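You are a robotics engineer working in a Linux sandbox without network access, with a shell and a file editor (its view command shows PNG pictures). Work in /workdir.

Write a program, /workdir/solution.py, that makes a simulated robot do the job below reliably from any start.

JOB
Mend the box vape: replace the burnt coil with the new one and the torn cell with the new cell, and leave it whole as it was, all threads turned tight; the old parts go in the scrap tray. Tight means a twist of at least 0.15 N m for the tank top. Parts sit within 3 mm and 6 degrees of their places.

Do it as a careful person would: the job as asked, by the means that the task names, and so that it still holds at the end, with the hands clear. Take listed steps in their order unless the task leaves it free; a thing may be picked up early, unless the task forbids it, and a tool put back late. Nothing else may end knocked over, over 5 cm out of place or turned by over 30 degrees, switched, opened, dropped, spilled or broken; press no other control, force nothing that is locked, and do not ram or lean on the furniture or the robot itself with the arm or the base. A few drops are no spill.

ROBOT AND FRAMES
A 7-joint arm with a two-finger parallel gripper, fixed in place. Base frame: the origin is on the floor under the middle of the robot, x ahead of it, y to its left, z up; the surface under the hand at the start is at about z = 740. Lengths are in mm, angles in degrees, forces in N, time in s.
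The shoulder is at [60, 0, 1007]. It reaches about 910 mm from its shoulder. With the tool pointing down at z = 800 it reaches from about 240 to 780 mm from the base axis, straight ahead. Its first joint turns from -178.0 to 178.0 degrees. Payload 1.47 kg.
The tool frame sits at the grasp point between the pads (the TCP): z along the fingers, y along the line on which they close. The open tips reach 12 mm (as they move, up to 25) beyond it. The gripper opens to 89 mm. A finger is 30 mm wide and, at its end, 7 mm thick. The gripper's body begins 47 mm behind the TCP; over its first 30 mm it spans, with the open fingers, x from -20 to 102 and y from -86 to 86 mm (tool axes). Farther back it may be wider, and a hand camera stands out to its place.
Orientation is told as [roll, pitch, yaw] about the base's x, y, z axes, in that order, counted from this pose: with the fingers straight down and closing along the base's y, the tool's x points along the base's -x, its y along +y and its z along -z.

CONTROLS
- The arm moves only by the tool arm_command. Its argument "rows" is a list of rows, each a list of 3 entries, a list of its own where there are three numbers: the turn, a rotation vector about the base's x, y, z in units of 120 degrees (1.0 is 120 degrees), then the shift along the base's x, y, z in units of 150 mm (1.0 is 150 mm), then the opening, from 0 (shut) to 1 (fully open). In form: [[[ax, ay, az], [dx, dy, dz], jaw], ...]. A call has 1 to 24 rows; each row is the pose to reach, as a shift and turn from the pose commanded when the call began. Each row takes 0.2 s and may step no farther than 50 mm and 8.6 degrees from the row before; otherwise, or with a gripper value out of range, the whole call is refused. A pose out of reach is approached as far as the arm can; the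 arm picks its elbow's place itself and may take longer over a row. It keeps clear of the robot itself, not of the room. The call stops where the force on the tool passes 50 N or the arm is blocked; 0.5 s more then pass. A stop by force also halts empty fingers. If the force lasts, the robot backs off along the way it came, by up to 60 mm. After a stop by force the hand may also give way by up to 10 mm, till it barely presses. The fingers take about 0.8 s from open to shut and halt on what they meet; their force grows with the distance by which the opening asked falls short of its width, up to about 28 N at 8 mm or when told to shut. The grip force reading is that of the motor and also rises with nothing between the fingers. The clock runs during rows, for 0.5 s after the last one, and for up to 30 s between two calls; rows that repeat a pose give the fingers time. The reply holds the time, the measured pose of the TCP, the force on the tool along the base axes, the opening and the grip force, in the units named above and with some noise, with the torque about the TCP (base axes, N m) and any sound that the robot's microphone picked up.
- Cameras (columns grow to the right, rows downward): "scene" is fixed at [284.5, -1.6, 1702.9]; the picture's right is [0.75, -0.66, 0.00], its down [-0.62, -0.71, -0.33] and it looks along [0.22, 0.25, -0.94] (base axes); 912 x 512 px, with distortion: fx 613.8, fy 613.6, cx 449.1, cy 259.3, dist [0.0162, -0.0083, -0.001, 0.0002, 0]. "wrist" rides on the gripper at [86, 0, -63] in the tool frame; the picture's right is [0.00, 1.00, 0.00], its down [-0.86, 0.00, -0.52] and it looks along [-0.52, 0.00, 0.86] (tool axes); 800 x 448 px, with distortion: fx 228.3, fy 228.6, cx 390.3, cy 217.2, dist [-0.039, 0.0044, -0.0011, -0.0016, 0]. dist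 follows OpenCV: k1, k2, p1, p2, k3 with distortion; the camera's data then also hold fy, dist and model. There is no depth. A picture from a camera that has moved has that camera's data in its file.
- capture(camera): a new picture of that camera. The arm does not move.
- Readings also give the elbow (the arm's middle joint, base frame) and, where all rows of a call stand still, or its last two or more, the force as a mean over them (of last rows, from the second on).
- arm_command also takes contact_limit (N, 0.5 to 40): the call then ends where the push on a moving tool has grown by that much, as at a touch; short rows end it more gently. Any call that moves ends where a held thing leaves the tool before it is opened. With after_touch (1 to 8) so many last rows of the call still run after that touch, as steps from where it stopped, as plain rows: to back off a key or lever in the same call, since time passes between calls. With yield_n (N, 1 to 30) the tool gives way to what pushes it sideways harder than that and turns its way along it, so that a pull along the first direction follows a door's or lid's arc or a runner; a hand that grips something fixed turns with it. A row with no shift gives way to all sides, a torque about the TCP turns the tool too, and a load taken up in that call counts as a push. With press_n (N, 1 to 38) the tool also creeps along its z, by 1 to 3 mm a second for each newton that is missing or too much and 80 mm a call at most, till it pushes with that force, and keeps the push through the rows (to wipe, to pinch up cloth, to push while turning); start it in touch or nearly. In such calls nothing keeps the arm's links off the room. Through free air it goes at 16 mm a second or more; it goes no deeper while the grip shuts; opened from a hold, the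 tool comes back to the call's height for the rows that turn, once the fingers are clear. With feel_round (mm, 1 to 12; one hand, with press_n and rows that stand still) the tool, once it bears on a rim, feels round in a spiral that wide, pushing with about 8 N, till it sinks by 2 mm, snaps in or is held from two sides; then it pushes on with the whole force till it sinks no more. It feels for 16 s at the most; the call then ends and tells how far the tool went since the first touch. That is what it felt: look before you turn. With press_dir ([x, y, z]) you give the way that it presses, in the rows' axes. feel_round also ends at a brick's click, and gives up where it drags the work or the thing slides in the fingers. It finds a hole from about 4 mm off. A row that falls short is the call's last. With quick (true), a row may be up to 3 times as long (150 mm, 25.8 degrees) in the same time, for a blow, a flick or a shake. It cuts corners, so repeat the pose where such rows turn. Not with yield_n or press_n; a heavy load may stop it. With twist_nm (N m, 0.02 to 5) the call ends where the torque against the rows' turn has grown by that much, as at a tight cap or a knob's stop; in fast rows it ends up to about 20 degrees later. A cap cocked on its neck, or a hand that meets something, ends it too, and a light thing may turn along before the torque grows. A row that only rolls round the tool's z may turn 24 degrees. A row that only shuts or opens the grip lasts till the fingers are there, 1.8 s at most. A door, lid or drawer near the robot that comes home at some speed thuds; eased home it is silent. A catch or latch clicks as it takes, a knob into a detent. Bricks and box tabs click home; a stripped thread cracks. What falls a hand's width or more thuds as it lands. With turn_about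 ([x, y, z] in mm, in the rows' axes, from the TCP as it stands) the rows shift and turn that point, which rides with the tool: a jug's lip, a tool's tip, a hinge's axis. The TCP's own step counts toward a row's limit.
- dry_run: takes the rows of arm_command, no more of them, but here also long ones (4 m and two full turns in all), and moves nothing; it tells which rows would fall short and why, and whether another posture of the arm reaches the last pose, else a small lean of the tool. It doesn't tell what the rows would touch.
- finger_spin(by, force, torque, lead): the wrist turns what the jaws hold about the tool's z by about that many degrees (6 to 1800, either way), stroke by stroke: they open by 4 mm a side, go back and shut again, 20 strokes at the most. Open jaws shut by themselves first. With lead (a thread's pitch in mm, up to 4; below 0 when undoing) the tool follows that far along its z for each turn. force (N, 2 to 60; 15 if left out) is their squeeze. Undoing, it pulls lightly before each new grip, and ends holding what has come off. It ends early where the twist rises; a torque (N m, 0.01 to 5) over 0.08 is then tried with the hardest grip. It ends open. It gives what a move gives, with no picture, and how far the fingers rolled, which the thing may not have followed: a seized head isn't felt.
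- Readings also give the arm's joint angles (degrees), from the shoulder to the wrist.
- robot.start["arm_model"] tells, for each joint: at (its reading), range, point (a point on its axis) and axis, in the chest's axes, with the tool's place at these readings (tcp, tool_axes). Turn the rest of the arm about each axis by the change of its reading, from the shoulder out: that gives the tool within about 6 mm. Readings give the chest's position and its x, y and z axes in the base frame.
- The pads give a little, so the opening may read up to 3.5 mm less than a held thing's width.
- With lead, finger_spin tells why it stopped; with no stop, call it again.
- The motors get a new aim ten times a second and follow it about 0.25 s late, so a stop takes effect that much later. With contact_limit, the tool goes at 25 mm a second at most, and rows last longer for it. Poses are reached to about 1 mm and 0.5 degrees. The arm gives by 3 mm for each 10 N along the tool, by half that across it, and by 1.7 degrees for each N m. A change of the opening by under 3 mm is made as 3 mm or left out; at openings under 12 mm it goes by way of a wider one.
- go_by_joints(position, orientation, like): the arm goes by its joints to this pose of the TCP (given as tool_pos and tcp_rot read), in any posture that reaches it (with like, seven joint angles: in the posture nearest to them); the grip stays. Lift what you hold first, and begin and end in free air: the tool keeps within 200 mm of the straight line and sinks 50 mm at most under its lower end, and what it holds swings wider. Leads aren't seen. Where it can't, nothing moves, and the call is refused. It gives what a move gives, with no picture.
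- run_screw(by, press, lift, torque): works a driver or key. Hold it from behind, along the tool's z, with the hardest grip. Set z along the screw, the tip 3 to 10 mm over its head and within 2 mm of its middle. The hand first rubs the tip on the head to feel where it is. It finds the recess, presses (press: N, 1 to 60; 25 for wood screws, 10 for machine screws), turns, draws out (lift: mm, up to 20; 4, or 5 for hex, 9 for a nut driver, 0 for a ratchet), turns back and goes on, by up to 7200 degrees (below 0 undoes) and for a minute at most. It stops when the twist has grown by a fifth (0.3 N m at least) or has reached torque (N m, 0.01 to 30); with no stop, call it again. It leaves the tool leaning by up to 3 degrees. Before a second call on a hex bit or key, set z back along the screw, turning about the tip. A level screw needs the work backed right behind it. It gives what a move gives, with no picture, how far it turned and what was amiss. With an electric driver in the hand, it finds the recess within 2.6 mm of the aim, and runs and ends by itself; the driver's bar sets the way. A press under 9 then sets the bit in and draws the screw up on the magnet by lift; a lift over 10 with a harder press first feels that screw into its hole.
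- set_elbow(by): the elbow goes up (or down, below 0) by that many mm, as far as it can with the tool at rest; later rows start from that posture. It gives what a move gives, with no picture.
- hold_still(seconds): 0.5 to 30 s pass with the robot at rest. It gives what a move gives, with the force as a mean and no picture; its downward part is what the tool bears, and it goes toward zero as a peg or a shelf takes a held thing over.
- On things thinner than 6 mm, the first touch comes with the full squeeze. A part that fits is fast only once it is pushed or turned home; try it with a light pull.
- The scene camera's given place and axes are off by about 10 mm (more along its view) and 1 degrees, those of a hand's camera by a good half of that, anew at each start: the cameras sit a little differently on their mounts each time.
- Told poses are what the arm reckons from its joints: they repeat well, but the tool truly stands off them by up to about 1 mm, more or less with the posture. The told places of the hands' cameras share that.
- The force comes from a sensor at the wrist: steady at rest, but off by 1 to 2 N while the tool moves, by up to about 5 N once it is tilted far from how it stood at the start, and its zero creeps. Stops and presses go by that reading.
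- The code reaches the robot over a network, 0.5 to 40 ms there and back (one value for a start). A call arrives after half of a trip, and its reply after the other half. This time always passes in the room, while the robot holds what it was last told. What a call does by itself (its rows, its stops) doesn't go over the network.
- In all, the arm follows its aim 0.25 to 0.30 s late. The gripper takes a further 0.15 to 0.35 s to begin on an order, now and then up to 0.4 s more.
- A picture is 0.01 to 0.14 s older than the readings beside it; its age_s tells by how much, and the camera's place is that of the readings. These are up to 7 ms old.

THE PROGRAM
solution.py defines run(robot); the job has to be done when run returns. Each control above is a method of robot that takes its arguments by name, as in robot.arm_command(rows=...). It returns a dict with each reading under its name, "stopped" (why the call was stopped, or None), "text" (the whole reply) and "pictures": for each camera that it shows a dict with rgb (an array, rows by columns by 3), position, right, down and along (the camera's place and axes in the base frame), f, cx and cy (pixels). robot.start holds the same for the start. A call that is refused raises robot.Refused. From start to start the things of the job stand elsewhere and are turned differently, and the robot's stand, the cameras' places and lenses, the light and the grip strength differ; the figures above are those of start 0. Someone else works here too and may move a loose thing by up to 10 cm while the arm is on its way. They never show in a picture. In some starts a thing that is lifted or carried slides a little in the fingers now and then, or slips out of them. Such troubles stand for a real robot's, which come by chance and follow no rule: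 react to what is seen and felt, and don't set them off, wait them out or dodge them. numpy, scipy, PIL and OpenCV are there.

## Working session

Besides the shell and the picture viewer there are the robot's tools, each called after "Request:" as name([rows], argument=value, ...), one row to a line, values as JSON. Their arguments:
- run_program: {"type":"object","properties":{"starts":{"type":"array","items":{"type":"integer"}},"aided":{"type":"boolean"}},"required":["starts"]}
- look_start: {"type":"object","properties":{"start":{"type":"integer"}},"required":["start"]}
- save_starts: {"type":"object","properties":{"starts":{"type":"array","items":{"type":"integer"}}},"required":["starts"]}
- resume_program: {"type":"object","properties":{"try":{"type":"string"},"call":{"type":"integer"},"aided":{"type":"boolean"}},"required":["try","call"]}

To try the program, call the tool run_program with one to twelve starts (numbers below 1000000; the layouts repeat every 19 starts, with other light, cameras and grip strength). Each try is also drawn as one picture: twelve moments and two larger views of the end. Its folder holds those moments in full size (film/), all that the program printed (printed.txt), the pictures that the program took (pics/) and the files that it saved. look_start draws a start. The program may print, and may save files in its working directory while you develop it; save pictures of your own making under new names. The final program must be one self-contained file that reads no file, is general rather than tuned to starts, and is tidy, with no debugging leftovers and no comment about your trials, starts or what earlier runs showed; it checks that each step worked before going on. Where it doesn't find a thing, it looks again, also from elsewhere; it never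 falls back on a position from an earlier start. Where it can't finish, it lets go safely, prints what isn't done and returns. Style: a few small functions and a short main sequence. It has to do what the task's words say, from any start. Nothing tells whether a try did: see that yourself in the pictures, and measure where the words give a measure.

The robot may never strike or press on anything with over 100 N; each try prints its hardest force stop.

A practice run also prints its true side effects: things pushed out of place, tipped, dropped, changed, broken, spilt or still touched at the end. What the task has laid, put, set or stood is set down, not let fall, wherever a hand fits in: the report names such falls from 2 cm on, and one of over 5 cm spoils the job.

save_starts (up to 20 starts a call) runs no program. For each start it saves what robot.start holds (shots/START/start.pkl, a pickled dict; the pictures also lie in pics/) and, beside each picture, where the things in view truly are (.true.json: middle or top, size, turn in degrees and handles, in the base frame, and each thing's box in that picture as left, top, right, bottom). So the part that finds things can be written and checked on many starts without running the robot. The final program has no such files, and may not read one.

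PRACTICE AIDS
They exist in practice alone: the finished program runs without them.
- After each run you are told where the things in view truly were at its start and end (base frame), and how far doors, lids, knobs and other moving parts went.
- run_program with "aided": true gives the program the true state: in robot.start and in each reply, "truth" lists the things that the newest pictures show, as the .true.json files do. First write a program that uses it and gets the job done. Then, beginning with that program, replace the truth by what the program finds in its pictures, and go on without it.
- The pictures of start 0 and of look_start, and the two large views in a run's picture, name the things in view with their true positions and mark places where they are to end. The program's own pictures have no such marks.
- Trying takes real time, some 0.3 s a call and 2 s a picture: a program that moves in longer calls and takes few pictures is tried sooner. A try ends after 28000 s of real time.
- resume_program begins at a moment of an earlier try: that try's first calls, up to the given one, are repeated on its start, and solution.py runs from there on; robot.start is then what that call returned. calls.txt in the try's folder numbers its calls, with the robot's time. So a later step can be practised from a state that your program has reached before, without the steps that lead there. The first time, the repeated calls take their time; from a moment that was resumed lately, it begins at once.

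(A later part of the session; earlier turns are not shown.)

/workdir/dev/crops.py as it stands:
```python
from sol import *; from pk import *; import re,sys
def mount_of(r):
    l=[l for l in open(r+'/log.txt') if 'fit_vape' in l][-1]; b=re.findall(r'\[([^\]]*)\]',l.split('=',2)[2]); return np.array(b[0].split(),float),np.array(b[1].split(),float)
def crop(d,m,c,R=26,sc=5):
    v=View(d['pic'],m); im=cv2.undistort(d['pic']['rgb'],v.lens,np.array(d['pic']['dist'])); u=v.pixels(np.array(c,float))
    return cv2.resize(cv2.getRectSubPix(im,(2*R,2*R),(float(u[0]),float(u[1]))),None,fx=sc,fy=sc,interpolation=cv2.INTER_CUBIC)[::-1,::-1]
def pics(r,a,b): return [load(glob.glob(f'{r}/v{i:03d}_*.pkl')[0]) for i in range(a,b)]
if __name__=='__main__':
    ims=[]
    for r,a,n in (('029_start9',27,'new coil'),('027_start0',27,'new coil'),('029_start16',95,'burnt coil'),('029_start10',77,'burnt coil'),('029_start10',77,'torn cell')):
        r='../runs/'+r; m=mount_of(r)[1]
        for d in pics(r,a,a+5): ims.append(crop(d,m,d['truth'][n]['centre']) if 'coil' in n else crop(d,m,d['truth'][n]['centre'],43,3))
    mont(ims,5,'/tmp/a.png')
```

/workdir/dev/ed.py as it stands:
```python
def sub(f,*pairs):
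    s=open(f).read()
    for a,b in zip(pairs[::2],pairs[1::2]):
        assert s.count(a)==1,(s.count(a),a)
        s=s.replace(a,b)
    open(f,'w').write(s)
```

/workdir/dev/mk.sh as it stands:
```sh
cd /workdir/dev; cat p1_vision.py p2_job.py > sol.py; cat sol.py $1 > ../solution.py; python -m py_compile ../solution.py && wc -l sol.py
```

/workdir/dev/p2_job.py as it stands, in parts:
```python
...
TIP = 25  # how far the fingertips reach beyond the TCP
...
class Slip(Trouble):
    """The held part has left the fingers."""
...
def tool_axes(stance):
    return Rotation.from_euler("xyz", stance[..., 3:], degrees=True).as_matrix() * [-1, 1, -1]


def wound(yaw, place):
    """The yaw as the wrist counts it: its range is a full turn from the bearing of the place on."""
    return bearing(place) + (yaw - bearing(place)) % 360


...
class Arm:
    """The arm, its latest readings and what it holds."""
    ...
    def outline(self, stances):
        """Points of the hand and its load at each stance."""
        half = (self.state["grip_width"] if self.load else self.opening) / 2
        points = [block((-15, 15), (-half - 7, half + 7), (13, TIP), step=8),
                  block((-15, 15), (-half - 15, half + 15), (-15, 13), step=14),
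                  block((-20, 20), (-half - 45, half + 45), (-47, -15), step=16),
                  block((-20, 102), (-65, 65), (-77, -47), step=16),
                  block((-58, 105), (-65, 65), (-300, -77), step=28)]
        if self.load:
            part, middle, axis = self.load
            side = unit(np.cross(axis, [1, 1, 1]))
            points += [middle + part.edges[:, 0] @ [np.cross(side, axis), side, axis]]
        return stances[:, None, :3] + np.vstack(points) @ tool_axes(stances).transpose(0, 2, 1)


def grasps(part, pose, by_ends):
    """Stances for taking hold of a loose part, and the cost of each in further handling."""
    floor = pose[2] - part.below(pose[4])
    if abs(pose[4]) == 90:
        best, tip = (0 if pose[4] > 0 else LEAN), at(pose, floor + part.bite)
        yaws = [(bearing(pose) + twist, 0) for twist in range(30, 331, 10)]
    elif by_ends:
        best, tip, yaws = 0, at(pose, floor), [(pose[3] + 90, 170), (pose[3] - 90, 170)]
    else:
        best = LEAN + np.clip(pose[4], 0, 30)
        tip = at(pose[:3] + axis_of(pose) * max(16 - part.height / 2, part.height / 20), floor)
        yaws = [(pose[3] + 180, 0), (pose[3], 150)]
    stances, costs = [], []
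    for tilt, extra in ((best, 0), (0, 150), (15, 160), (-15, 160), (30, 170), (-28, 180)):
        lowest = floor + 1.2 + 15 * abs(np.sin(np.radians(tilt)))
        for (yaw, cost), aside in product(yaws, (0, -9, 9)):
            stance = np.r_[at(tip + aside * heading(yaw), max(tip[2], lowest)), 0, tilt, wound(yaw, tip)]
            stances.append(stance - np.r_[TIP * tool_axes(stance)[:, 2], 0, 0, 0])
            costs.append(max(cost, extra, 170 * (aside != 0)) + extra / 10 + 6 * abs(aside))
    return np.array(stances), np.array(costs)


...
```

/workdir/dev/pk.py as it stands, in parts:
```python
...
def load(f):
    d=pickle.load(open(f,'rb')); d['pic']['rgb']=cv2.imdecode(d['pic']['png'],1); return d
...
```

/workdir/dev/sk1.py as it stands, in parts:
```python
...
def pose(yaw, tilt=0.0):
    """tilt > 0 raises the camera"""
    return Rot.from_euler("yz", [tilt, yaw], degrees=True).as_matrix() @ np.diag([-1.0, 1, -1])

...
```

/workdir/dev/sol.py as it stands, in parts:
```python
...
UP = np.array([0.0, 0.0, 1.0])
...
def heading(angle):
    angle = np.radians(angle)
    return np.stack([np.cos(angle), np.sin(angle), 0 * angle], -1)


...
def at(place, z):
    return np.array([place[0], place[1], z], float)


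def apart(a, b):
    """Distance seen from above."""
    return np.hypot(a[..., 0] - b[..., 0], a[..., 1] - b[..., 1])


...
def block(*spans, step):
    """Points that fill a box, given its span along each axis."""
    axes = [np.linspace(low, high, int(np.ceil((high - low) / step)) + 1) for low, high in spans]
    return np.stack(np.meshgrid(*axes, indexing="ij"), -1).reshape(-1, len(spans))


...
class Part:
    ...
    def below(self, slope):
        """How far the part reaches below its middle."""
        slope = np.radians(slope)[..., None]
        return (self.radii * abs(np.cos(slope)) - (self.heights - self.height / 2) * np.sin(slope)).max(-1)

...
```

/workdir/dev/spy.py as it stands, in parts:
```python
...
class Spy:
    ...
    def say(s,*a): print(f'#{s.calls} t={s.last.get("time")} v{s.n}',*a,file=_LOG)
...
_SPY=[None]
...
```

```bash
cd /workdir/dev && python - <<'E'
from ed import sub
sub('p2_job.py',
'''                  block((-20, 102), (-65, 65), (-77, -47), step=16),
                  block((-58, 105), (-65, 65), (-300, -77), step=28)]
''','''                  block((-22, 22), (-68, 68), (-80, -47), step=17),
                  block((68, 104), (-20, 20), (-80, -47), step=20),  # the camera
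                  block((-58, 104), (-25, 25), (-130, -80), step=18),
                  block((-50, 50), (-68, 68), (-280, -80), step=25)]
''',
'(30, 170), (-28, 180))','(30, 170), (-28, 180), (39, 220))')
E
sh mk.sh spy.py; python t10.py 035_start53 | cut -c1-100
```

```text
1048 sol.py
[620.  174.8 -90.2]
cell cap   slope 90 x -43 side 1 gap 11: tilt 0 yaw-rel -12 off [0. 0.] open 42.0 room -8 -8 0.8s
cell cap   slope 90 x -43 side -1 gap 11: tilt -28 yaw-rel 171 off [-1. -9.] open 42.0 room 14 18 0.
cell cap   slope 90 x -18 side 1 gap 1: tilt 0 yaw-rel -14 off [0. 0.] open 42.0 room -12 -12 0.7s
cell cap   slope 90 x -18 side -1 gap 1: tilt -15 yaw-rel 169 off [-2. -9.] open 42.0 room -4 4 0.7s
cell cap   slope 90 x -18 side 1 gap 12: tilt -15 yaw-rel 166 off [0. 0.] open 42.0 room -76 4 0.7s
cell cap   slope 90 x -18 side -1 gap 12: tilt -15 yaw-rel 169 off [-2. -9.] open 42.0 room 12 16 0.
cell cap   slope 90 x 20 side 1 gap 1: tilt -15 yaw-rel 173 off [1. 9.] open 42.0 room -69 4 0.7s
cell cap   slope 90 x 20 side -1 gap 1: tilt 30 yaw-rel -5 off [-1. -9.] open 42.0 room 4 4 0.8s
cell cap   slope 90 x 20 side 1 gap 25: tilt 39 yaw-rel -87 off [9. 0.] open 42.0 room -24 4 0.8s
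cell cap   slope 90 x 20 side -1 gap 25: tilt -15 yaw-rel 166 off [-2. -9.] open 42.0 room 16 24 0.8
new coil   slope 90 x -43 side 1 gap 11: tilt 0 yaw-rel -12 off [2. 9.] open 27.0 room -8 -8 0.8s
new coil   slope 90 x -43 side -1 gap 11: tilt -28 yaw-rel 161 off [-3. -9.] open 27.0 room 9 11 0.8
new coil   slope 90 x -18 side 1 gap 1: tilt 0 yaw-rel -173 off [-1.  9.] open 27.0 room -11 -11 0.8
new coil   slope 90 x -18 side -1 gap 1: tilt -28 yaw-rel 168 off [-2. -9.] open 27.0 room -6 -4 0.7
new coil   slope 90 x -18 side 1 gap 12: tilt 0 yaw-rel -154 off [0. 0.] open 27.0 room -13 -12 0.8s
new coil   slope 90 x -18 side -1 gap 12: tilt -15 yaw-rel 169 off [-2. -9.] open 27.0 room 4 8 0.7s
new coil   slope 90 x 20 side 1 gap 1: tilt 0 yaw-rel 173 off [1. 9.] open 27.0 room -8 -8 0.7s
new coil   slope 90 x 20 side -1 gap 1: tilt 39 yaw-rel -5 off [-1. -9.] open 27.0 room -4 4 0.7s
new coil   slope 90 x 20 side 1 gap 25: tilt 0 yaw-rel 153 off [4. 8.] open 27.0 room -12 6 0.7s
new coil   slope 90 x 20 side -1 gap 25: tilt -15 yaw-rel 166 off [-2. -9.] open 27.0 room 12 20 0.7
new coil   slope 0 x -43 side 1 gap 11: tilt -28 yaw-rel -90 off [-5. -0.] open 27.0 room -36 -12 1.
new coil   slope 0 x -43 side -1 gap 11: tilt 39 yaw-rel 0 off [-0. -9.] open 38.0 room -4 -4 1.0s
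new coil   slope 0 x -18 side 1 gap 1: tilt -15 yaw-rel -180 off [0. 9.] open 38.0 room -70 -4 1.0s
new coil   slope 0 x -18 side -1 gap 1: tilt 0 yaw-rel 0 off [-0. -9.] open 38.0 room -11 -11 1.0s
new coil   slope 0 x -18 side 1 gap 12: tilt -15 yaw-rel -180 off [0. 0.] open 38.0 room -70 4 1.0s
new coil   slope 0 x -18 side -1 gap 12: tilt 39 yaw-rel 0 off [-0. -9.] open 38.0 room 4 4 1.0s
new coil   slope 0 x 20 side 1 gap 1: tilt -15 yaw-rel -180 off [0. 9.] open 38.0 room -66 -4 1.0s
new coil   slope 0 x 20 side -1 gap 1: tilt 39 yaw-rel 0 off [-0. -9.] open 38.0 room -4 4 1.0s
new coil   slope 0 x 20 side 1 gap 25: tilt 30 yaw-rel -90 off [13. -0.] open 27.0 room -16 -4 1.0s
new coil   slope 0 x 20 side -1 gap 25: tilt 39 yaw-rel 0 off [-0. -9.] open 38.0 room 20 20 1.0s
new cell   slope 0 x -43 side 1 gap 11: tilt -19 yaw-rel -90 off [-6.  0.] open 32.0 room -32 -12 1.
new cell   slope 0 x -43 side -1 gap 11: tilt 39 yaw-rel 0 off [-0. -9.] open 79.0 room 4 4 1.0s
new cell   slope 0 x -18 side 1 gap 1: tilt -15 yaw-rel -180 off [0. 9.] open 79.0 room -70 4 1.0s
new cell   slope 0 x -18 side -1 gap 1: tilt 39 yaw-rel 0 off [-0. -9.] open 79.0 room -8 -8 1.0s
new cell   slope 0 x -18 side 1 gap 12: tilt -19 yaw-rel 90 off [3. 0.] open 32.0 room -16 -16 1.0s
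new cell   slope 0 x -18 side -1 gap 12: tilt 39 yaw-rel 0 off [-0. -9.] open 79.0 room 4 4 1.0s
new cell   slope 0 x 20 side 1 gap 1: tilt -15 yaw-rel -180 off [0. 9.] open 79.0 room -66 4 1.0s
new cell   slope 0 x 20 side -1 gap 1: tilt 39 yaw-rel 0 off [-0. -9.] open 79.0 room 6 6 1.0s
new cell   slope 0 x 20 side 1 gap 25: tilt 30 yaw-rel -90 off [12.  0.] open 32.0 room -16 -4 1.0s
new cell   slope 0 x 20 side -1 gap 25: tilt 39 yaw-rel 0 off [-0. -9.] open 79.0 room 23 23 1.0s
tank glass slope 0 x -43 side 1 gap 11: tilt -15 yaw-rel -90 off [-9.  0.] open 44.0 room -36 -12 1.
tank glass slope 0 x -43 side -1 gap 11: tilt 39 yaw-rel 0 off [-0. -7.] open 44.0 room 8 8 1.0s
tank glass slope 0 x -18 side 1 gap 1: tilt -15 yaw-rel -180 off [-0.  2.] open 44.0 room -70 -4 1.0
tank glass slope 0 x -18 side -1 gap 1: tilt 39 yaw-rel 0 off [-0. -7.] open 44.0 room -4 -4 1.0s
tank glass slope 0 x -18 side 1 gap 12: tilt -15 yaw-rel -180 off [-0. -7.] open 44.0 room -70 4 1.0
tank glass slope 0 x -18 side -1 gap 12: tilt 39 yaw-rel 0 off [-0. -7.] open 44.0 room 8 8 1.0s
tank glass slope 0 x 20 side 1 gap 1: tilt -15 yaw-rel -180 off [-0. 11.] open 44.0 room -74 11 1.0s
tank glass slope 0 x 20 side -1 gap 1: tilt 30 yaw-rel 0 off [-0. -7.] open 44.0 room 4 4 1.0s
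tank glass slope 0 x 20 side 1 gap 25: tilt 39 yaw-rel -90 off [ 9. -0.] open 44.0 room -24 -4 1.0s
tank glass slope 0 x 20 side -1 gap 25: tilt 39 yaw-rel 0 off [-0.  2.] open 44.0 room 16 17 1.0s
tank top   slope 12 x -43 side 1 gap 11: tilt 15 yaw-rel -180 off [0. 9.] open 67.5 room -16 -16 1.0
tank top   slope 12 x -43 side -1 gap 11: tilt 39 yaw-rel 0 off [-0. -9.] open 67.5 room 12 12 1.0s
tank top   slope 12 x -18 side 1 gap 1: tilt -15 yaw-rel -180 off [0. 0.] open 67.5 room -70 -4 1.0s
tank top   slope 12 x -18 side -1 gap 1: tilt 39 yaw-rel 0 off [-0. -9.] open 67.5 room -4 -4 1.0s
tank top   slope 12 x -18 side 1 gap 12: tilt -15 yaw-rel -180 off [-0. -9.] open 67.5 room -70 4 1.
tank top   slope 12 x -18 side -1 gap 12: tilt 39 yaw-rel 0 off [-0. -9.] open 67.5 room 12 12 1.1s
tank top   slope 12 x 20 side 1 gap 1: tilt -15 yaw-rel -180 off [0. 9.] open 67.5 room -74 8 1.0s
tank top   slope 12 x 20 side -1 gap 1: tilt 39 yaw-rel 0 off [-0. -9.] open 67.5 room 9 9 1.0s
tank top   slope 12 x 20 side 1 gap 25: tilt 30 yaw-rel -90 off [12. -0.] open 44.0 room -24 -4 1.0s
tank top   slope 12 x 20 side -1 gap 25: tilt 39 yaw-rel 0 off [0. 0.] open 67.5 room 20 20 1.0s
```

```bash
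cd /workdir/dev && python - <<'E'
from ed import sub
sub('p2_job.py',
'''    for tilt, extra in ((best, 0), (0, 150), (15, 160), (-15, 160), (30, 170), (-28, 180), (39, 220)):
        lowest = floor + 1.2 + 15 * abs(np.sin(np.radians(tilt)))
        for (yaw, cost), aside in product(yaws, (0, -9, 9)):
            stance = np.r_[at(tip + aside * heading(yaw), max(tip[2], lowest)), 0, tilt, wound(yaw, tip)]
            stances.append(stance - np.r_[TIP * tool_axes(stance)[:, 2], 0, 0, 0])
            costs.append(max(cost, extra, 170 * (aside != 0)) + extra / 10 + 6 * abs(aside))
''','''    tilts = [(best, 0), (0, 150), (15, 160), (-15, 160), (30, 170), (-28, 180), (39, 220)]
    for (tilt, extra), (yaw, cost), aside in product(tilts, yaws, (0, -9, 9)):
        stance = np.r_[tip, 0, tilt, wound(yaw, tip)]
        across, _, along = tool_axes(stance).T
        lift = max(floor + 1.2 + 15 * abs(across[2]) - tip[2] - aside * across[2], 0)  # to stay off the floor
        if tip[2] + lift < pose[2] + part.below(-pose[4]) - 5:
            stances.append(stance + np.r_[aside * across - TIP * along + lift * UP, 0, 0, 0])
            costs.append(max(cost, extra, 170 * (aside != 0)) + extra / 10 + 6 * abs(aside))
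''')
E
cat > inject.py <<'E'

# ---- development only: drop parts on purpose
_rs=np.random.default_rng(int(_time.time()*1000)%2**31)
_dropped={}
_go=Arm.go
def _go2(self,*way,**k):
    f=_sys._getframe(1)
    if self.load and len(way)>10 and f.f_code.co_name=='travel':
        job=f.f_locals['self']; key=(self.load.part.name,_sys._getframe(2).f_code.co_name)
        if key not in _dropped and abs(self.stance[4])<3 and sum(_dropped.values())<N_DROP:
            w=np.array(way); d=apart(w,job.vape); ok=[i for i in range(52,98) if NEAR[0]<d[i]<NEAR[1]]
            _dropped[key]=int(len(ok)>0 and _rs.random()<P_DROP)
            if _dropped[key]:
                n=int(_rs.choice(ok)); _go(self,*way[:n],**{**k,'rest':0}); v=heading(_rs.random()*360)*10/150
                _SPY[0].say('DROP',key,self.stance.round())
                self.robot.arm_command(rows=[[[0,0,0],list(v*(i+1)),(2*self.load.part.radius+10)/88.8] for i in range(3)])
                self.state=self.robot.arm_command(rows=[[[0,0,0],[0,0,0.1],0]]*2); self.load=None; self.opening=0
                raise Slip("dropped")
    return _go(self,*way,**k)
Arm.go=_go2
E
sh mk.sh; (cat sol.py spy.py; echo "P_DROP=0.3; N_DROP=2; NEAR=(40,130)"; cat inject.py) > ../solution.py; python t10.py 035_start53 | cut -c1-100 | grep "side -1"
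```

```text
1050 sol.py
cell cap   slope 90 x -43 side -1 gap 11: tilt -28 yaw-rel 171 off [-1. -8.] open 42.0 room 14 16 0.
cell cap   slope 90 x -18 side -1 gap 1: tilt -15 yaw-rel 169 off [-2. -9.] open 42.0 room -4 4 0.7s
cell cap   slope 90 x -18 side -1 gap 12: tilt -28 yaw-rel 169 off [-2. -8.] open 42.0 room 12 16 0.
cell cap   slope 90 x 20 side -1 gap 1: tilt 30 yaw-rel -5 off [-1. -8.] open 42.0 room 4 4 0.7s
cell cap   slope 90 x 20 side -1 gap 25: tilt -15 yaw-rel 166 off [-2. -8.] open 42.0 room 16 24 0.7
new coil   slope 90 x -43 side -1 gap 11: tilt -15 yaw-rel 161 off [-3. -8.] open 27.0 room 8 8 0.7s
new coil   slope 90 x -18 side -1 gap 1: tilt -15 yaw-rel 168 off [-2. -9.] open 27.0 room -9 -8 0.8
new coil   slope 90 x -18 side -1 gap 12: tilt -15 yaw-rel 169 off [-2. -9.] open 27.0 room 4 8 0.8s
new coil   slope 90 x 20 side -1 gap 1: tilt 30 yaw-rel -5 off [-1. -8.] open 27.0 room -8 -4 0.7s
new coil   slope 90 x 20 side -1 gap 25: tilt -15 yaw-rel 166 off [-2. -8.] open 27.0 room 12 20 0.8
new coil   slope 0 x -43 side -1 gap 11: tilt 39 yaw-rel 0 off [-0.  7.] open 38.0 room -12 -12 0.9s
new coil   slope 0 x -18 side -1 gap 1: tilt 0 yaw-rel 0 off [-0. -9.] open 38.0 room -11 -11 1.0s
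new coil   slope 0 x -18 side -1 gap 12: tilt 0 yaw-rel 0 off [0. 9.] open 38.0 room -16 -12 0.9s
new coil   slope 0 x 20 side -1 gap 1: tilt 0 yaw-rel 0 off [-0. -9.] open 38.0 room -11 -11 0.9s
new coil   slope 0 x 20 side -1 gap 25: tilt 39 yaw-rel 0 off [-0.  7.] open 38.0 room 4 9 0.9s
new cell   slope 0 x -43 side -1 gap 11: tilt 39 yaw-rel 0 off [0. 0.] open 79.0 room -6 -6 1.0s
new cell   slope 0 x -18 side -1 gap 1: tilt 0 yaw-rel 0 off [0. 0.] open 79.0 room -12 -12 1.0s
new cell   slope 0 x -18 side -1 gap 12: tilt 39 yaw-rel 0 off [0. 0.] open 79.0 room -8 -8 1.0s
new cell   slope 0 x 20 side -1 gap 1: tilt 30 yaw-rel 0 off [0. 0.] open 79.0 room -8 -8 1.0s
new cell   slope 0 x 20 side -1 gap 25: tilt 39 yaw-rel 0 off [0. 0.] open 79.0 room 12 14 1.0s
tank glass slope 0 x -43 side -1 gap 11: tilt 39 yaw-rel 0 off [-0. -5.] open 44.0 room 8 8 1.0s
tank glass slope 0 x -18 side -1 gap 1: tilt 39 yaw-rel 0 off [-0. -5.] open 44.0 room -8 -8 1.0s
tank glass slope 0 x -18 side -1 gap 12: tilt 39 yaw-rel 0 off [-0. -5.] open 44.0 room 8 8 1.0s
tank glass slope 0 x 20 side -1 gap 1: tilt 30 yaw-rel 0 off [-0. -6.] open 44.0 room 4 4 1.0s
tank glass slope 0 x 20 side -1 gap 25: tilt 39 yaw-rel 0 off [-0.  2.] open 44.0 room 16 17 1.0s
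tank top   slope 12 x -43 side -1 gap 11: tilt 39 yaw-rel 0 off [ 0. -7.] open 67.5 room 8 8 1.0s
tank top   slope 12 x -18 side -1 gap 1: tilt 39 yaw-rel 0 off [ 0. -7.] open 67.5 room -4 -4 1.0s
tank top   slope 12 x -18 side -1 gap 12: tilt 39 yaw-rel 0 off [ 0. -7.] open 67.5 room 8 8 1.0s
tank top   slope 12 x 20 side -1 gap 1: tilt 39 yaw-rel 0 off [ 0. -7.] open 67.5 room 9 9 1.0s
tank top   slope 12 x 20 side -1 gap 25: tilt 39 yaw-rel 0 off [0. 0.] open 67.5 room 20 20 1.0s
```

Request:
run_program(starts=[0,1,2,3,4,5,6,7,8,9,10,11], aided=true)

```text
start 0: the program ran to its end; ended at 504 s after 274 calls; force stops 0; side effects: none; picture: runs/037_start0/film.png
truly, at the start (base frame, mm): new coil middle [487.0, 297.0, 752.0], turned 45.0 degrees; tank glass middle [570.0, 193.0, 845.0], turned -90.0 degrees; new cell middle [602.0, 354.0, 772.0], turned 128.0 degrees; tank top middle [570.0, 193.0, 853.0], turned -90.0 degrees; drip tip middle [570.0, 193.0, 878.0], turned -90.0 degrees; cell cap middle [570.0, 157.0, 831.0], turned -90.0 degrees; scrap top [560.0, -15.0, 744.0], turned -90.0 degrees; box vape middle [570.0, 175.0, 790.0], turned -90.0 degrees; spares holder middle [540.0, 345.0, 753.0], turned -90.0 degrees
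truly, at the end (base frame, mm): new coil middle [487.0, 297.0, 752.0], turned 45.0 degrees; tank glass middle [570.0, 193.0, 845.0], turned -89.0 degrees; new cell middle [602.0, 354.0, 772.0], turned 128.0 degrees; tank top middle [517.0, 169.0, 754.0], turned 5.0 degrees; drip tip middle [495.0, 159.0, 759.0], turned -6.0 degrees; cell cap middle [570.0, 157.0, 831.0], turned -89.0 degrees; burnt coil middle [570.0, 193.0, 837.0], turned -89.0 degrees; scrap top [560.0, -15.0, 744.0], turned -90.0 degrees; box vape middle [570.0, 175.0, 790.0], turned -89.0 degrees; spares holder middle [540.0, 345.0, 753.0], turned -90.0 degrees
Stopped: the arm did not get where it was sent. Not done: unscrew the tank top; lift off the glass; scrap the burnt coil; fit the new coil; fit the glass; fit the tank top; turn it tight; pull off the cell cap; scrap the torn cell; fit the new cell; fit the cell cap; press it home; check that the burnt coil is in the tray; check that the torn cell is in the tray

start 1: the program ran to its end; ended at 517 s after 298 calls; force stops 0; side effects: none; picture: runs/037_start1/film.png
truly, at the start (base frame, mm): new coil middle [610.0, 147.0, 752.0], turned 69.0 degrees; tank glass middle [670.0, 93.0, 845.0], turned -90.0 degrees; new cell middle [724.0, 302.0, 772.0], turned -52.0 degrees; tank top middle [670.0, 93.0, 853.0], turned -90.0 degrees; drip tip middle [670.0, 93.0, 878.0], turned -90.0 degrees; cell cap middle [670.0, 57.0, 831.0], turned -90.0 degrees; scrap top [660.0, -115.0, 744.0], turned -90.0 degrees; thumb nut middle [590.0, -290.0, 747.0], turned -90.0 degrees; thumb nut middle [650.0, -290.0, 747.0], turned -90.0 degrees; bearing bar middle [635.0, -360.0, 747.0], turned -90.0 degrees; bearing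 bar middle [635.0, -415.0, 747.0], turned -90.0 degrees; side frame middle [635.0, -475.0, 775.0], turned -90.0 degrees
truly, at the end (base frame, mm): new coil middle [670.0, 93.0, 837.0], turned 176.0 degrees; tank glass middle [670.0, 92.0, 845.0], turned 31.0 degrees; new cell middle [724.0, 302.0, 772.0], turned -52.0 degrees; tank top middle [589.0, 42.0, 754.0], turned -72.0 degrees; drip tip middle [565.0, 43.0, 759.0], turned -72.0 degrees; cell cap middle [670.0, 57.0, 831.0], turned -89.0 degrees; burnt coil middle [647.0, -93.0, 750.0], turned -158.0 degrees; scrap top [660.0, -115.0, 744.0], turned -90.0 degrees; box vape middle [670.0, 75.0, 790.0], turned -89.0 degrees; scrap tray middle [660.0, -115.0, 750.0], turned -90.0 degrees; spares holder middle [640.0, 245.0, 753.0], turned -90.0 degrees
Stopped: the arm did not get where it was sent. Not done: fit the tank top; turn it tight; pull off the cell cap; scrap the torn cell; fit the new cell; fit the cell cap; press it home; check that the burnt coil is in the tray; check that the torn cell is in the tray

start 2: the program ran to its end; ended at 905 s after 552 calls; force stops 0; side effects: none; picture: runs/037_start2/film.png
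truly, at the start (base frame, mm): new coil middle [617.0, 287.0, 752.0], turned -41.0 degrees; tank glass middle [570.0, 193.0, 845.0], turned -90.0 degrees; new cell middle [701.0, 387.0, 772.0], turned 18.0 degrees; tank top middle [570.0, 193.0, 853.0], turned -90.0 degrees; drip tip middle [570.0, 193.0, 878.0], turned -90.0 degrees; cell cap middle [570.0, 157.0, 831.0], turned -90.0 degrees; scrap top [560.0, -15.0, 744.0], turned -90.0 degrees; thumb nut middle [490.0, -190.0, 747.0], turned -90.0 degrees; bearing bar middle [535.0, -260.0, 747.0], turned -90.0 degrees; thumb nut middle [550.0, -190.0, 747.0], turned -90.0 degrees; side frame middle [535.0, -375.0, 775.0], turned -90.0 degrees; bearing bar middle [535.0, -315.0, 747.0], turned -90.0 degrees; thumb nut middle [610.0, -190.0, 747.0], turned -90.0 degrees; side frame middle [535.0, -435.0, 775.0], turned -90.0 degrees; mill hopper middle [670.0, -295.0, 761.0], turned -90.0 degrees; scrap tray middle [560.0, -15.0, 750.0], turned -90.0 degrees
truly, at the end (base frame, mm): tank glass middle [570.0, 193.0, 845.0], turned -27.0 degrees; tank top middle [570.0, 193.0, 853.0], turned -117.0 degrees; drip tip middle [570.0, 193.0, 878.0], turned -117.0 degrees; cell cap middle [570.0, 157.0, 831.0], turned -51.0 degrees; burnt coil middle [551.0, 15.0, 751.0], turned -81.0 degrees; torn cell middle [551.0, -37.0, 776.0], turned 59.0 degrees; scrap top [560.0, -15.0, 744.0], turned -90.0 degrees; scrap tray middle [560.0, -15.0, 750.0], turned -90.0 degrees; box vape middle [570.0, 175.0, 790.0], turned -90.0 degrees; thumb nut middle [550.0, -190.0, 747.0], turned -90.0 degrees; thumb nut middle [490.0, -190.0, 747.0], turned -90.0 degrees; thumb nut middle [610.0, -190.0, 747.0], turned -90.0 degrees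; thumb nut middle [670.0, -190.0, 747.0], turned -90.0 degrees; vape leaflet middle [793.0, 111.0, 873.0], turned -88.0 degrees; bearing bar middle [535.0, -260.0, 747.0], turned -90.0 degrees; bearing bar middle [535.0, -315.0, 747.0], turned -90.0 degrees
The vape is mended and the old parts are in the scrap tray.

start 3: the program ran to its end; ended at 209 s after 113 calls; force stops 0; side effects: none; picture: runs/037_start3/film.png
truly, at the start (base frame, mm): new coil middle [516.0, -172.0, 752.0], turned -50.0 degrees; tank glass middle [620.0, -157.0, 845.0], turned -90.0 degrees; new cell middle [701.0, 76.0, 772.0], turned 161.0 degrees; tank top middle [620.0, -157.0, 853.0], turned -90.0 degrees; drip tip middle [620.0, -157.0, 878.0], turned -90.0 degrees; cell cap middle [620.0, -193.0, 831.0], turned -90.0 degrees; scrap top [610.0, -365.0, 744.0], turned -90.0 degrees; box vape middle [620.0, -175.0, 790.0], turned -90.0 degrees; spares holder middle [590.0, -5.0, 753.0], turned -90.0 degrees
truly, at the end (base frame, mm): new coil middle [516.0, -172.0, 752.0], turned -50.0 degrees; tank glass middle [619.0, -157.0, 845.0], turned -90.0 degrees; new cell middle [701.0, 76.0, 772.0], turned 161.0 degrees; tank top middle [571.0, -190.0, 754.0], turned -163.0 degrees; drip tip middle [569.0, -166.0, 759.0], turned -163.0 degrees; cell cap middle [620.0, -194.0, 831.0], turned -89.0 degrees; burnt coil middle [620.0, -158.0, 837.0], turned -89.0 degrees; scrap top [610.0, -365.0, 744.0], turned -90.0 degrees; box vape middle [620.0, -176.0, 790.0], turned -89.0 degrees; spares holder middle [590.0, -5.0, 753.0], turned -90.0 degrees; vape leaflet middle [775.0, -274.0, 873.0], turned -90.0 degrees; scrap tray middle [610.0, -365.0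, 750.0], turned -90.0 degrees
Stopped: the arm did not get where it was sent. Not done: unscrew the tank top; lift off the glass; scrap the burnt coil; fit the new coil; fit the glass; fit the tank top; turn it tight; pull off the cell cap; scrap the torn cell; fit the new cell; fit the cell cap; press it home; check that the burnt coil is in the tray; check that the torn cell is in the tray

start 4: the program ran to its end; ended at 398 s after 230 calls; force stops 0; side effects: none; picture: runs/037_start4/film.png
truly, at the start (base frame, mm): new coil middle [519.0, 346.0, 752.0], turned 59.0 degrees; tank glass middle [620.0, 143.0, 845.0], turned -90.0 degrees; new cell middle [507.0, 274.0, 772.0], turned -113.0 degrees; tank top middle [620.0, 143.0, 853.0], turned -90.0 degrees; drip tip middle [620.0, 143.0, 878.0], turned -90.0 degrees; cell cap middle [620.0, 107.0, 831.0], turned -90.0 degrees; scrap top [610.0, -65.0, 744.0], turned -90.0 degrees; box vape middle [620.0, 125.0, 790.0], turned -90.0 degrees; scrap tray middle [610.0, -65.0, 750.0], turned -90.0 degrees; thumb nut middle [540.0, -240.0, 747.0], turned -90.0 degrees
truly, at the end (base frame, mm): new coil middle [519.0, 346.0, 752.0], turned 59.0 degrees; tank glass middle [619.0, 143.0, 845.0], turned -89.0 degrees; new cell middle [507.0, 274.0, 772.0], turned -113.0 degrees; tank top middle [317.0, -460.0, 755.0], turned -95.0 degrees; drip tip middle [293.0, -458.0, 755.0], turned -95.0 degrees; cell cap middle [620.0, 107.0, 831.0], turned -89.0 degrees; burnt coil middle [620.0, 143.0, 837.0], turned -89.0 degrees; scrap top [610.0, -65.0, 744.0], turned -90.0 degrees; box vape middle [620.0, 125.0, 790.0], turned -89.0 degrees; spares holder middle [590.0, 295.0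, 753.0], turned -90.0 degrees; vape leaflet middle [832.0, 61.0, 873.0], turned -107.0 degrees; scrap tray middle [610.0, -65.0, 750.0], turned -90.0 degrees
Stopped: the tank top is out of reach. Not done: unscrew the tank top; lift off the glass; scrap the burnt coil; fit the new coil; fit the glass; fit the tank top; turn it tight; pull off the cell cap; scrap the torn cell; fit the new cell; fit the cell cap; press it home; check that the burnt coil is in the tray; check that the torn cell is in the tray

start 5: the program ran to its end; ended at 218 s after 108 calls; force stops 0; side effects: none; picture: runs/037_start5/film.png
truly, at the start (base frame, mm): new coil middle [467.0, 354.0, 752.0], turned -69.0 degrees; tank glass middle [620.0, 193.0, 845.0], turned -90.0 degrees; new cell middle [701.0, 294.0, 772.0], turned 166.0 degrees; tank top middle [620.0, 193.0, 853.0], turned -90.0 degrees; drip tip middle [620.0, 193.0, 878.0], turned -90.0 degrees; cell cap middle [620.0, 157.0, 831.0], turned -90.0 degrees; scrap top [610.0, -15.0, 744.0], turned -90.0 degrees; box vape middle [620.0, 175.0, 790.0], turned -90.0 degrees; spares holder middle [590.0, 345.0, 753.0], turned -90.0 degrees
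truly, at the end (base frame, mm): new coil middle [467.0, 354.0, 752.0], turned -69.0 degrees; tank glass middle [620.0, 193.0, 845.0], turned -89.0 degrees; new cell middle [701.0, 294.0, 772.0], turned 166.0 degrees; tank top middle [505.0, 118.0, 754.0], turned 84.0 degrees; drip tip middle [529.0, 124.0, 759.0], turned 84.0 degrees; cell cap middle [620.0, 157.0, 831.0], turned -89.0 degrees; burnt coil middle [620.0, 193.0, 837.0], turned -89.0 degrees; scrap top [610.0, -15.0, 744.0], turned -90.0 degrees; box vape middle [620.0, 175.0, 790.0], turned -89.0 degrees; scrap tray middle [610.0, -15.0, 750.0], turned -90.0 degrees; spares holder middle [590.0, 345.0, 753.0], turned -90.0 degrees; thumb nut middle [540.0, -190.0, 747.0], turned -90.0 degrees; thumb nut middle [600.0, -190.0, 747.0], turned -90.0 degrees; thumb nut middle [660.0, -190.0, 747.0], turned -90.0 degrees; vape leaflet middle [876.0, 182.0, 873.0], turned -88.0 degrees; thumb nut middle [720.0, -190.0, 747.0], turned -90.0 degrees
Stopped: the arm did not get where it was sent. Not done: unscrew the tank top; lift off the glass; scrap the burnt coil; fit the new coil; fit the glass; fit the tank top; turn it tight; pull off the cell cap; scrap the torn cell; fit the new cell; fit the cell cap; press it home; check that the burnt coil is in the tray; check that the torn cell is in the tray

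start 6: the program ran to its end; ended at 1132 s after 684 calls; force stops 0; side effects: none; picture: runs/037_start6/film.png
truly, at the start (base frame, mm): new coil middle [455.0, 169.0, 752.0], turned -2.0 degrees; tank glass middle [570.0, 93.0, 845.0], turned -90.0 degrees; new cell middle [523.0, -12.0, 772.0], turned 88.0 degrees; tank top middle [570.0, 93.0, 853.0], turned -90.0 degrees; drip tip middle [570.0, 93.0, 878.0], turned -90.0 degrees; cell cap middle [570.0, 57.0, 831.0], turned -90.0 degrees; scrap top [560.0, -115.0, 744.0], turned -90.0 degrees; spares holder middle [540.0, 245.0, 753.0], turned -90.0 degrees; box vape middle [570.0, 75.0, 790.0], turned -90.0 degrees
truly, at the end (base frame, mm): tank glass middle [570.0, 94.0, 845.0], turned -92.0 degrees; tank top middle [570.0, 93.0, 853.0], turned 61.0 degrees; drip tip middle [570.0, 93.0, 878.0], turned 61.0 degrees; cell cap middle [570.0, 57.0, 831.0], turned -55.0 degrees; burnt coil middle [565.0, -106.0, 756.0], turned -90.0 degrees; torn cell middle [579.0, -137.0, 776.0], turned -81.0 degrees; scrap top [560.0, -115.0, 744.0], turned -90.0 degrees; scrap tray middle [560.0, -115.0, 750.0], turned -90.0 degrees; box vape middle [570.0, 75.0, 790.0], turned -90.0 degrees; thumb nut middle [550.0, -290.0, 747.0], turned -90.0 degrees; thumb nut middle [610.0, -290.0, 747.0], turned -90.0 degrees; thumb nut middle [490.0, -290.0, 747.0], turned -90.0 degrees; thumb nut middle [670.0, -290.0, 747.0], turned -90.0 degrees; bearing bar middle [535.0, -360.0, 747.0], turned -90.0 degrees; vape leaflet middle [753.0, 155.0, 873.0], turned -84.0 degrees; mill hopper middle [670.0, -395.0, 761.0], turned -90.0 degrees
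The vape is mended and the old parts are in the scrap tray.

start 7: the program ran to its end; ended at 790 s after 466 calls; force stops 0; side effects: none; picture: runs/037_start7/film.png
truly, at the start (base frame, mm): new coil middle [394.0, 144.0, 752.0], turned 48.0 degrees; tank glass middle [570.0, 93.0, 845.0], turned -90.0 degrees; new cell middle [507.0, -82.0, 772.0], turned -104.0 degrees; tank top middle [570.0, 93.0, 853.0], turned -90.0 degrees; drip tip middle [570.0, 93.0, 878.0], turned -90.0 degrees; cell cap middle [570.0, 57.0, 831.0], turned -90.0 degrees; scrap top [488.0, 99.0, 744.0], turned -87.0 degrees; spares holder middle [540.0, 245.0, 753.0], turned -90.0 degrees; box vape middle [570.0, 75.0, 790.0], turned -90.0 degrees; scrap tray middle [488.0, 99.0, 750.0], turned -87.0 degrees
truly, at the end (base frame, mm): tank glass middle [570.0, 93.0, 845.0], turned 47.0 degrees; tank top middle [570.0, 93.0, 853.0], turned 114.0 degrees; drip tip middle [570.0, 93.0, 878.0], turned 114.0 degrees; cell cap middle [570.0, 57.0, 831.0], turned -102.0 degrees; burnt coil middle [480.0, 109.0, 756.0], turned 140.0 degrees; torn cell middle [495.0, 78.0, 776.0], turned 147.0 degrees; scrap top [488.0, 99.0, 744.0], turned -87.0 degrees; box vape middle [570.0, 75.0, 790.0], turned -90.0 degrees; scrap tray middle [488.0, 99.0, 750.0], turned -87.0 degrees; spares holder middle [540.0, 245.0, 753.0], turned -90.0 degrees; vape leaflet middle [847.0, -42.0, 873.0], turned -83.0 degrees; thumb nut middle [490.0, -290.0, 747.0], turned -90.0 degrees; thumb nut middle [550.0, -290.0, 747.0], turned -90.0 degrees; thumb nut middle [610.0, -290.0, 747.0], turned -90.0 degrees
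The vape is mended and the old parts are in the scrap tray.

start 8: the program ran to its end; ended at 1031 s after 606 calls; force stops 0; side effects: none; picture: runs/037_start8/film.png
truly, at the start (base frame, mm): new coil middle [384.0, 596.0, 752.0], turned -77.0 degrees; tank glass middle [479.0, 469.0, 845.0], turned -45.0 degrees; new cell middle [482.0, 371.0, 772.0], turned 48.0 degrees; tank top middle [479.0, 469.0, 853.0], turned -45.0 degrees; drip tip middle [479.0, 469.0, 878.0], turned -45.0 degrees; cell cap middle [504.0, 443.0, 831.0], turned -45.0 degrees; scrap top [619.0, 315.0, 744.0], turned -45.0 degrees; spares holder middle [350.0, 555.0, 753.0], turned -45.0 degrees
truly, at the end (base frame, mm): tank glass middle [479.0, 468.0, 845.0], turned -50.0 degrees; tank top middle [478.0, 469.0, 853.0], turned 177.0 degrees; drip tip middle [478.0, 469.0, 878.0], turned 177.0 degrees; cell cap middle [504.0, 443.0, 831.0], turned 119.0 degrees; burnt coil middle [600.0, 325.0, 756.0], turned -51.0 degrees; torn cell middle [631.0, 294.0, 776.0], turned -111.0 degrees; scrap top [619.0, 315.0, 744.0], turned -45.0 degrees; scrap tray middle [619.0, 315.0, 750.0], turned -45.0 degrees; box vape middle [491.0, 456.0, 790.0], turned -45.0 degrees; thumb nut middle [735.0, 184.0, 747.0], turned -45.0 degrees; thumb nut middle [693.0, 142.0, 747.0], turned -45.0 degrees; thumb nut middle [778.0, 226.0, 747.0], turned -45.0 degrees; thumb nut middle [820.0, 269.0, 747.0], turned -45.0 degrees; bearing bar middle [774.0, 124.0, 747.0], turned -45.0 degrees; bearing bar middle [813.0, 85.0, 747.0], turned -45.0 degrees; mill hopper middle [894.0, 195.0, 761.0], turned -45.0 degrees
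The vape is mended and the old parts are in the scrap tray.

start 9: the program ran to its end; ended at 1267 s after 713 calls; force stops 0; side effects: none; picture: runs/037_start9/film.png
truly, at the start (base frame, mm): new coil middle [433.0, 336.0, 746.0], turned -100.0 degrees; tank glass middle [620.0, 293.0, 845.0], turned -90.0 degrees; new cell middle [643.0, 353.0, 772.0], turned 132.0 degrees; tank top middle [620.0, 293.0, 853.0], turned -90.0 degrees; drip tip middle [620.0, 293.0, 878.0], turned -90.0 degrees; cell cap middle [620.0, 257.0, 831.0], turned -90.0 degrees; scrap top [610.0, 85.0, 744.0], turned -90.0 degrees; spares holder middle [471.0, 325.0, 753.0], turned -100.0 degrees; box vape middle [620.0, 275.0, 790.0], turned -90.0 degrees
truly, at the end (base frame, mm): cell cap middle [485.0, 145.0, 754.0], turned -38.0 degrees; burnt coil middle [606.0, 106.0, 756.0], turned -89.0 degrees; torn cell middle [606.0, 57.0, 776.0], turned -64.0 degrees; scrap top [610.0, 85.0, 744.0], turned -90.0 degrees; box vape middle [620.0, 275.0, 790.0], turned -89.0 degrees; spares holder middle [471.0, 325.0, 753.0], turned -100.0 degrees; scrap tray middle [610.0, 85.0, 750.0], turned -90.0 degrees; thumb nut middle [540.0, -90.0, 747.0], turned -90.0 degrees; thumb nut middle [600.0, -90.0, 747.0], turned -90.0 degrees; thumb nut middle [660.0, -90.0, 747.0], turned -90.0 degrees; vape leaflet middle [847.0, 237.0, 873.0], turned -83.0 degrees; bearing bar middle [585.0, -160.0, 747.0], turned -90.0 degrees; thumb nut middle [720.0, -90.0, 747.0], turned -90.0 degrees; bearing bar middle [585.0, -215.0, 747.0], turned -90.0 degrees
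Stopped: the cell cap could not be brought to its place. Not done: fit the cell cap; press it home; check that the burnt coil is in the tray; check that the torn cell is in the tray

start 10: the program ran to its end; ended at 818 s after 483 calls; force stops 0; side effects: none; picture: runs/037_start10/film.png
truly, at the start (base frame, mm): new coil middle [657.0, 270.0, 752.0], turned -120.0 degrees; tank glass middle [670.0, 193.0, 845.0], turned -90.0 degrees; new cell middle [562.0, 289.0, 777.0], turned -103.0 degrees; tank top middle [670.0, 193.0, 853.0], turned -90.0 degrees; drip tip middle [670.0, 193.0, 878.0], turned -90.0 degrees; cell cap middle [670.0, 157.0, 831.0], turned -90.0 degrees; scrap top [660.0, -15.0, 744.0], turned -90.0 degrees; thumb nut middle [590.0, -190.0, 747.0], turned -90.0 degrees; thumb nut middle [650.0, -190.0, 747.0], turned -90.0 degrees; bearing bar middle [635.0, -260.0, 747.0], turned -90.0 degrees; scrap tray middle [660.0, -15.0, 750.0], turned -90.0 degrees
truly, at the end (base frame, mm): new coil middle [670.0, 193.0, 837.0], turned 27.0 degrees; tank glass middle [670.0, 193.0, 845.0], turned 51.0 degrees; new cell middle [562.0, 289.0, 777.0], turned -103.0 degrees; tank top middle [583.0, 143.0, 755.0], turned 143.0 degrees; drip tip middle [598.0, 163.0, 755.0], turned 143.0 degrees; cell cap middle [670.0, 157.0, 831.0], turned -89.0 degrees; box vape middle [670.0, 175.0, 790.0], turned -89.0 degrees; spares holder middle [578.0, 291.0, 753.0], turned -63.0 degrees; scrap tray middle [660.0, -15.0, 750.0], turned -90.0 degrees; vape leaflet middle [923.0, 109.0, 873.0], turned -108.0 degrees; thumb nut middle [590.0, -190.0, 747.0], turned -90.0 degrees; thumb nut middle [650.0, -190.0, 747.0],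 turned -90.0 degrees; thumb nut middle [710.0, -190.0, 747.0], turned -90.0 degrees; thumb nut middle [770.0, -190.0, 747.0], turned -90.0 degrees
Stopped: the tank top could not be brought to its place. Not done: fit the tank top; turn it tight; pull off the cell cap; scrap the torn cell; fit the new cell; fit the cell cap; press it home; check that the burnt coil is in the tray; check that the torn cell is in the tray

start 11: the program ran to its end; ended at 1020 s after 585 calls; force stops 0; side effects: none; picture: runs/037_start11/film.png
truly, at the start (base frame, mm): new coil middle [496.0, 170.0, 752.0], turned -166.0 degrees; tank glass middle [620.0, 343.0, 845.0], turned -90.0 degrees; new cell middle [565.0, 388.0, 772.0], turned 0.0 degrees; tank top middle [620.0, 343.0, 853.0], turned -90.0 degrees; drip tip middle [620.0, 343.0, 878.0], turned -90.0 degrees; cell cap middle [620.0, 307.0, 831.0], turned -90.0 degrees; scrap top [610.0, 135.0, 744.0], turned -90.0 degrees; thumb nut middle [540.0, -40.0, 747.0], turned -90.0 degrees; thumb nut middle [600.0, -40.0, 747.0], turned -90.0 degrees; bearing bar middle [585.0, -110.0, 747.0], turned -90.0 degrees; scrap tray middle [610.0, 135.0, 750.0], turned -90.0 degrees; bearing bar middle [585.0, -165.0, 747.0], turned -90.0 degrees; thumb nut middle [660.0, -40.0, 747.0], turned -90.0 degrees; side frame middle [585.0, -225.0, 775.0], turned -90.0 degrees
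truly, at the end (base frame, mm): new coil middle [620.0, 343.0, 837.0], turned -137.0 degrees; tank glass middle [620.0, 343.0, 845.0], turned -34.0 degrees; new cell middle [565.0, 388.0, 772.0], turned 0.0 degrees; tank top middle [541.0, 202.0, 755.0], turned 127.0 degrees; drip tip middle [560.0, 218.0, 756.0], turned 127.0 degrees; cell cap middle [620.0, 307.0, 831.0], turned -89.0 degrees; burnt coil middle [610.0, 137.0, 756.0], turned -87.0 degrees; scrap top [611.0, 134.0, 744.0], turned -89.0 degrees; box vape middle [620.0, 325.0, 790.0], turned -89.0 degrees; scrap tray middle [611.0, 134.0, 750.0], turned -89.0 degrees; spares holder middle [590.0, 495.0, 753.0], turned -90.0 degrees; thumb nut middle [540.0, -40.0, 747.0], turned -90.0 degrees; thumb nut middle [600.0, -40.0, 747.0], turned -90.0 degrees; thumb nut middle [660.0, -40.0, 747.0], turned -90.0 degrees; vape leaflet middle [875.0, 287.0, 873.0], turned -106.0 degrees; thumb nut middle [720.0, -40.0, 747.0], turned -90.0 degrees
Stopped: the tank top could not be brought to its place. Not done: fit the tank top; turn it tight; pull off the cell cap; scrap the torn cell; fit the new cell; fit the cell cap; press it home; check that the burnt coil is in the tray; check that the torn cell is in the tray
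```

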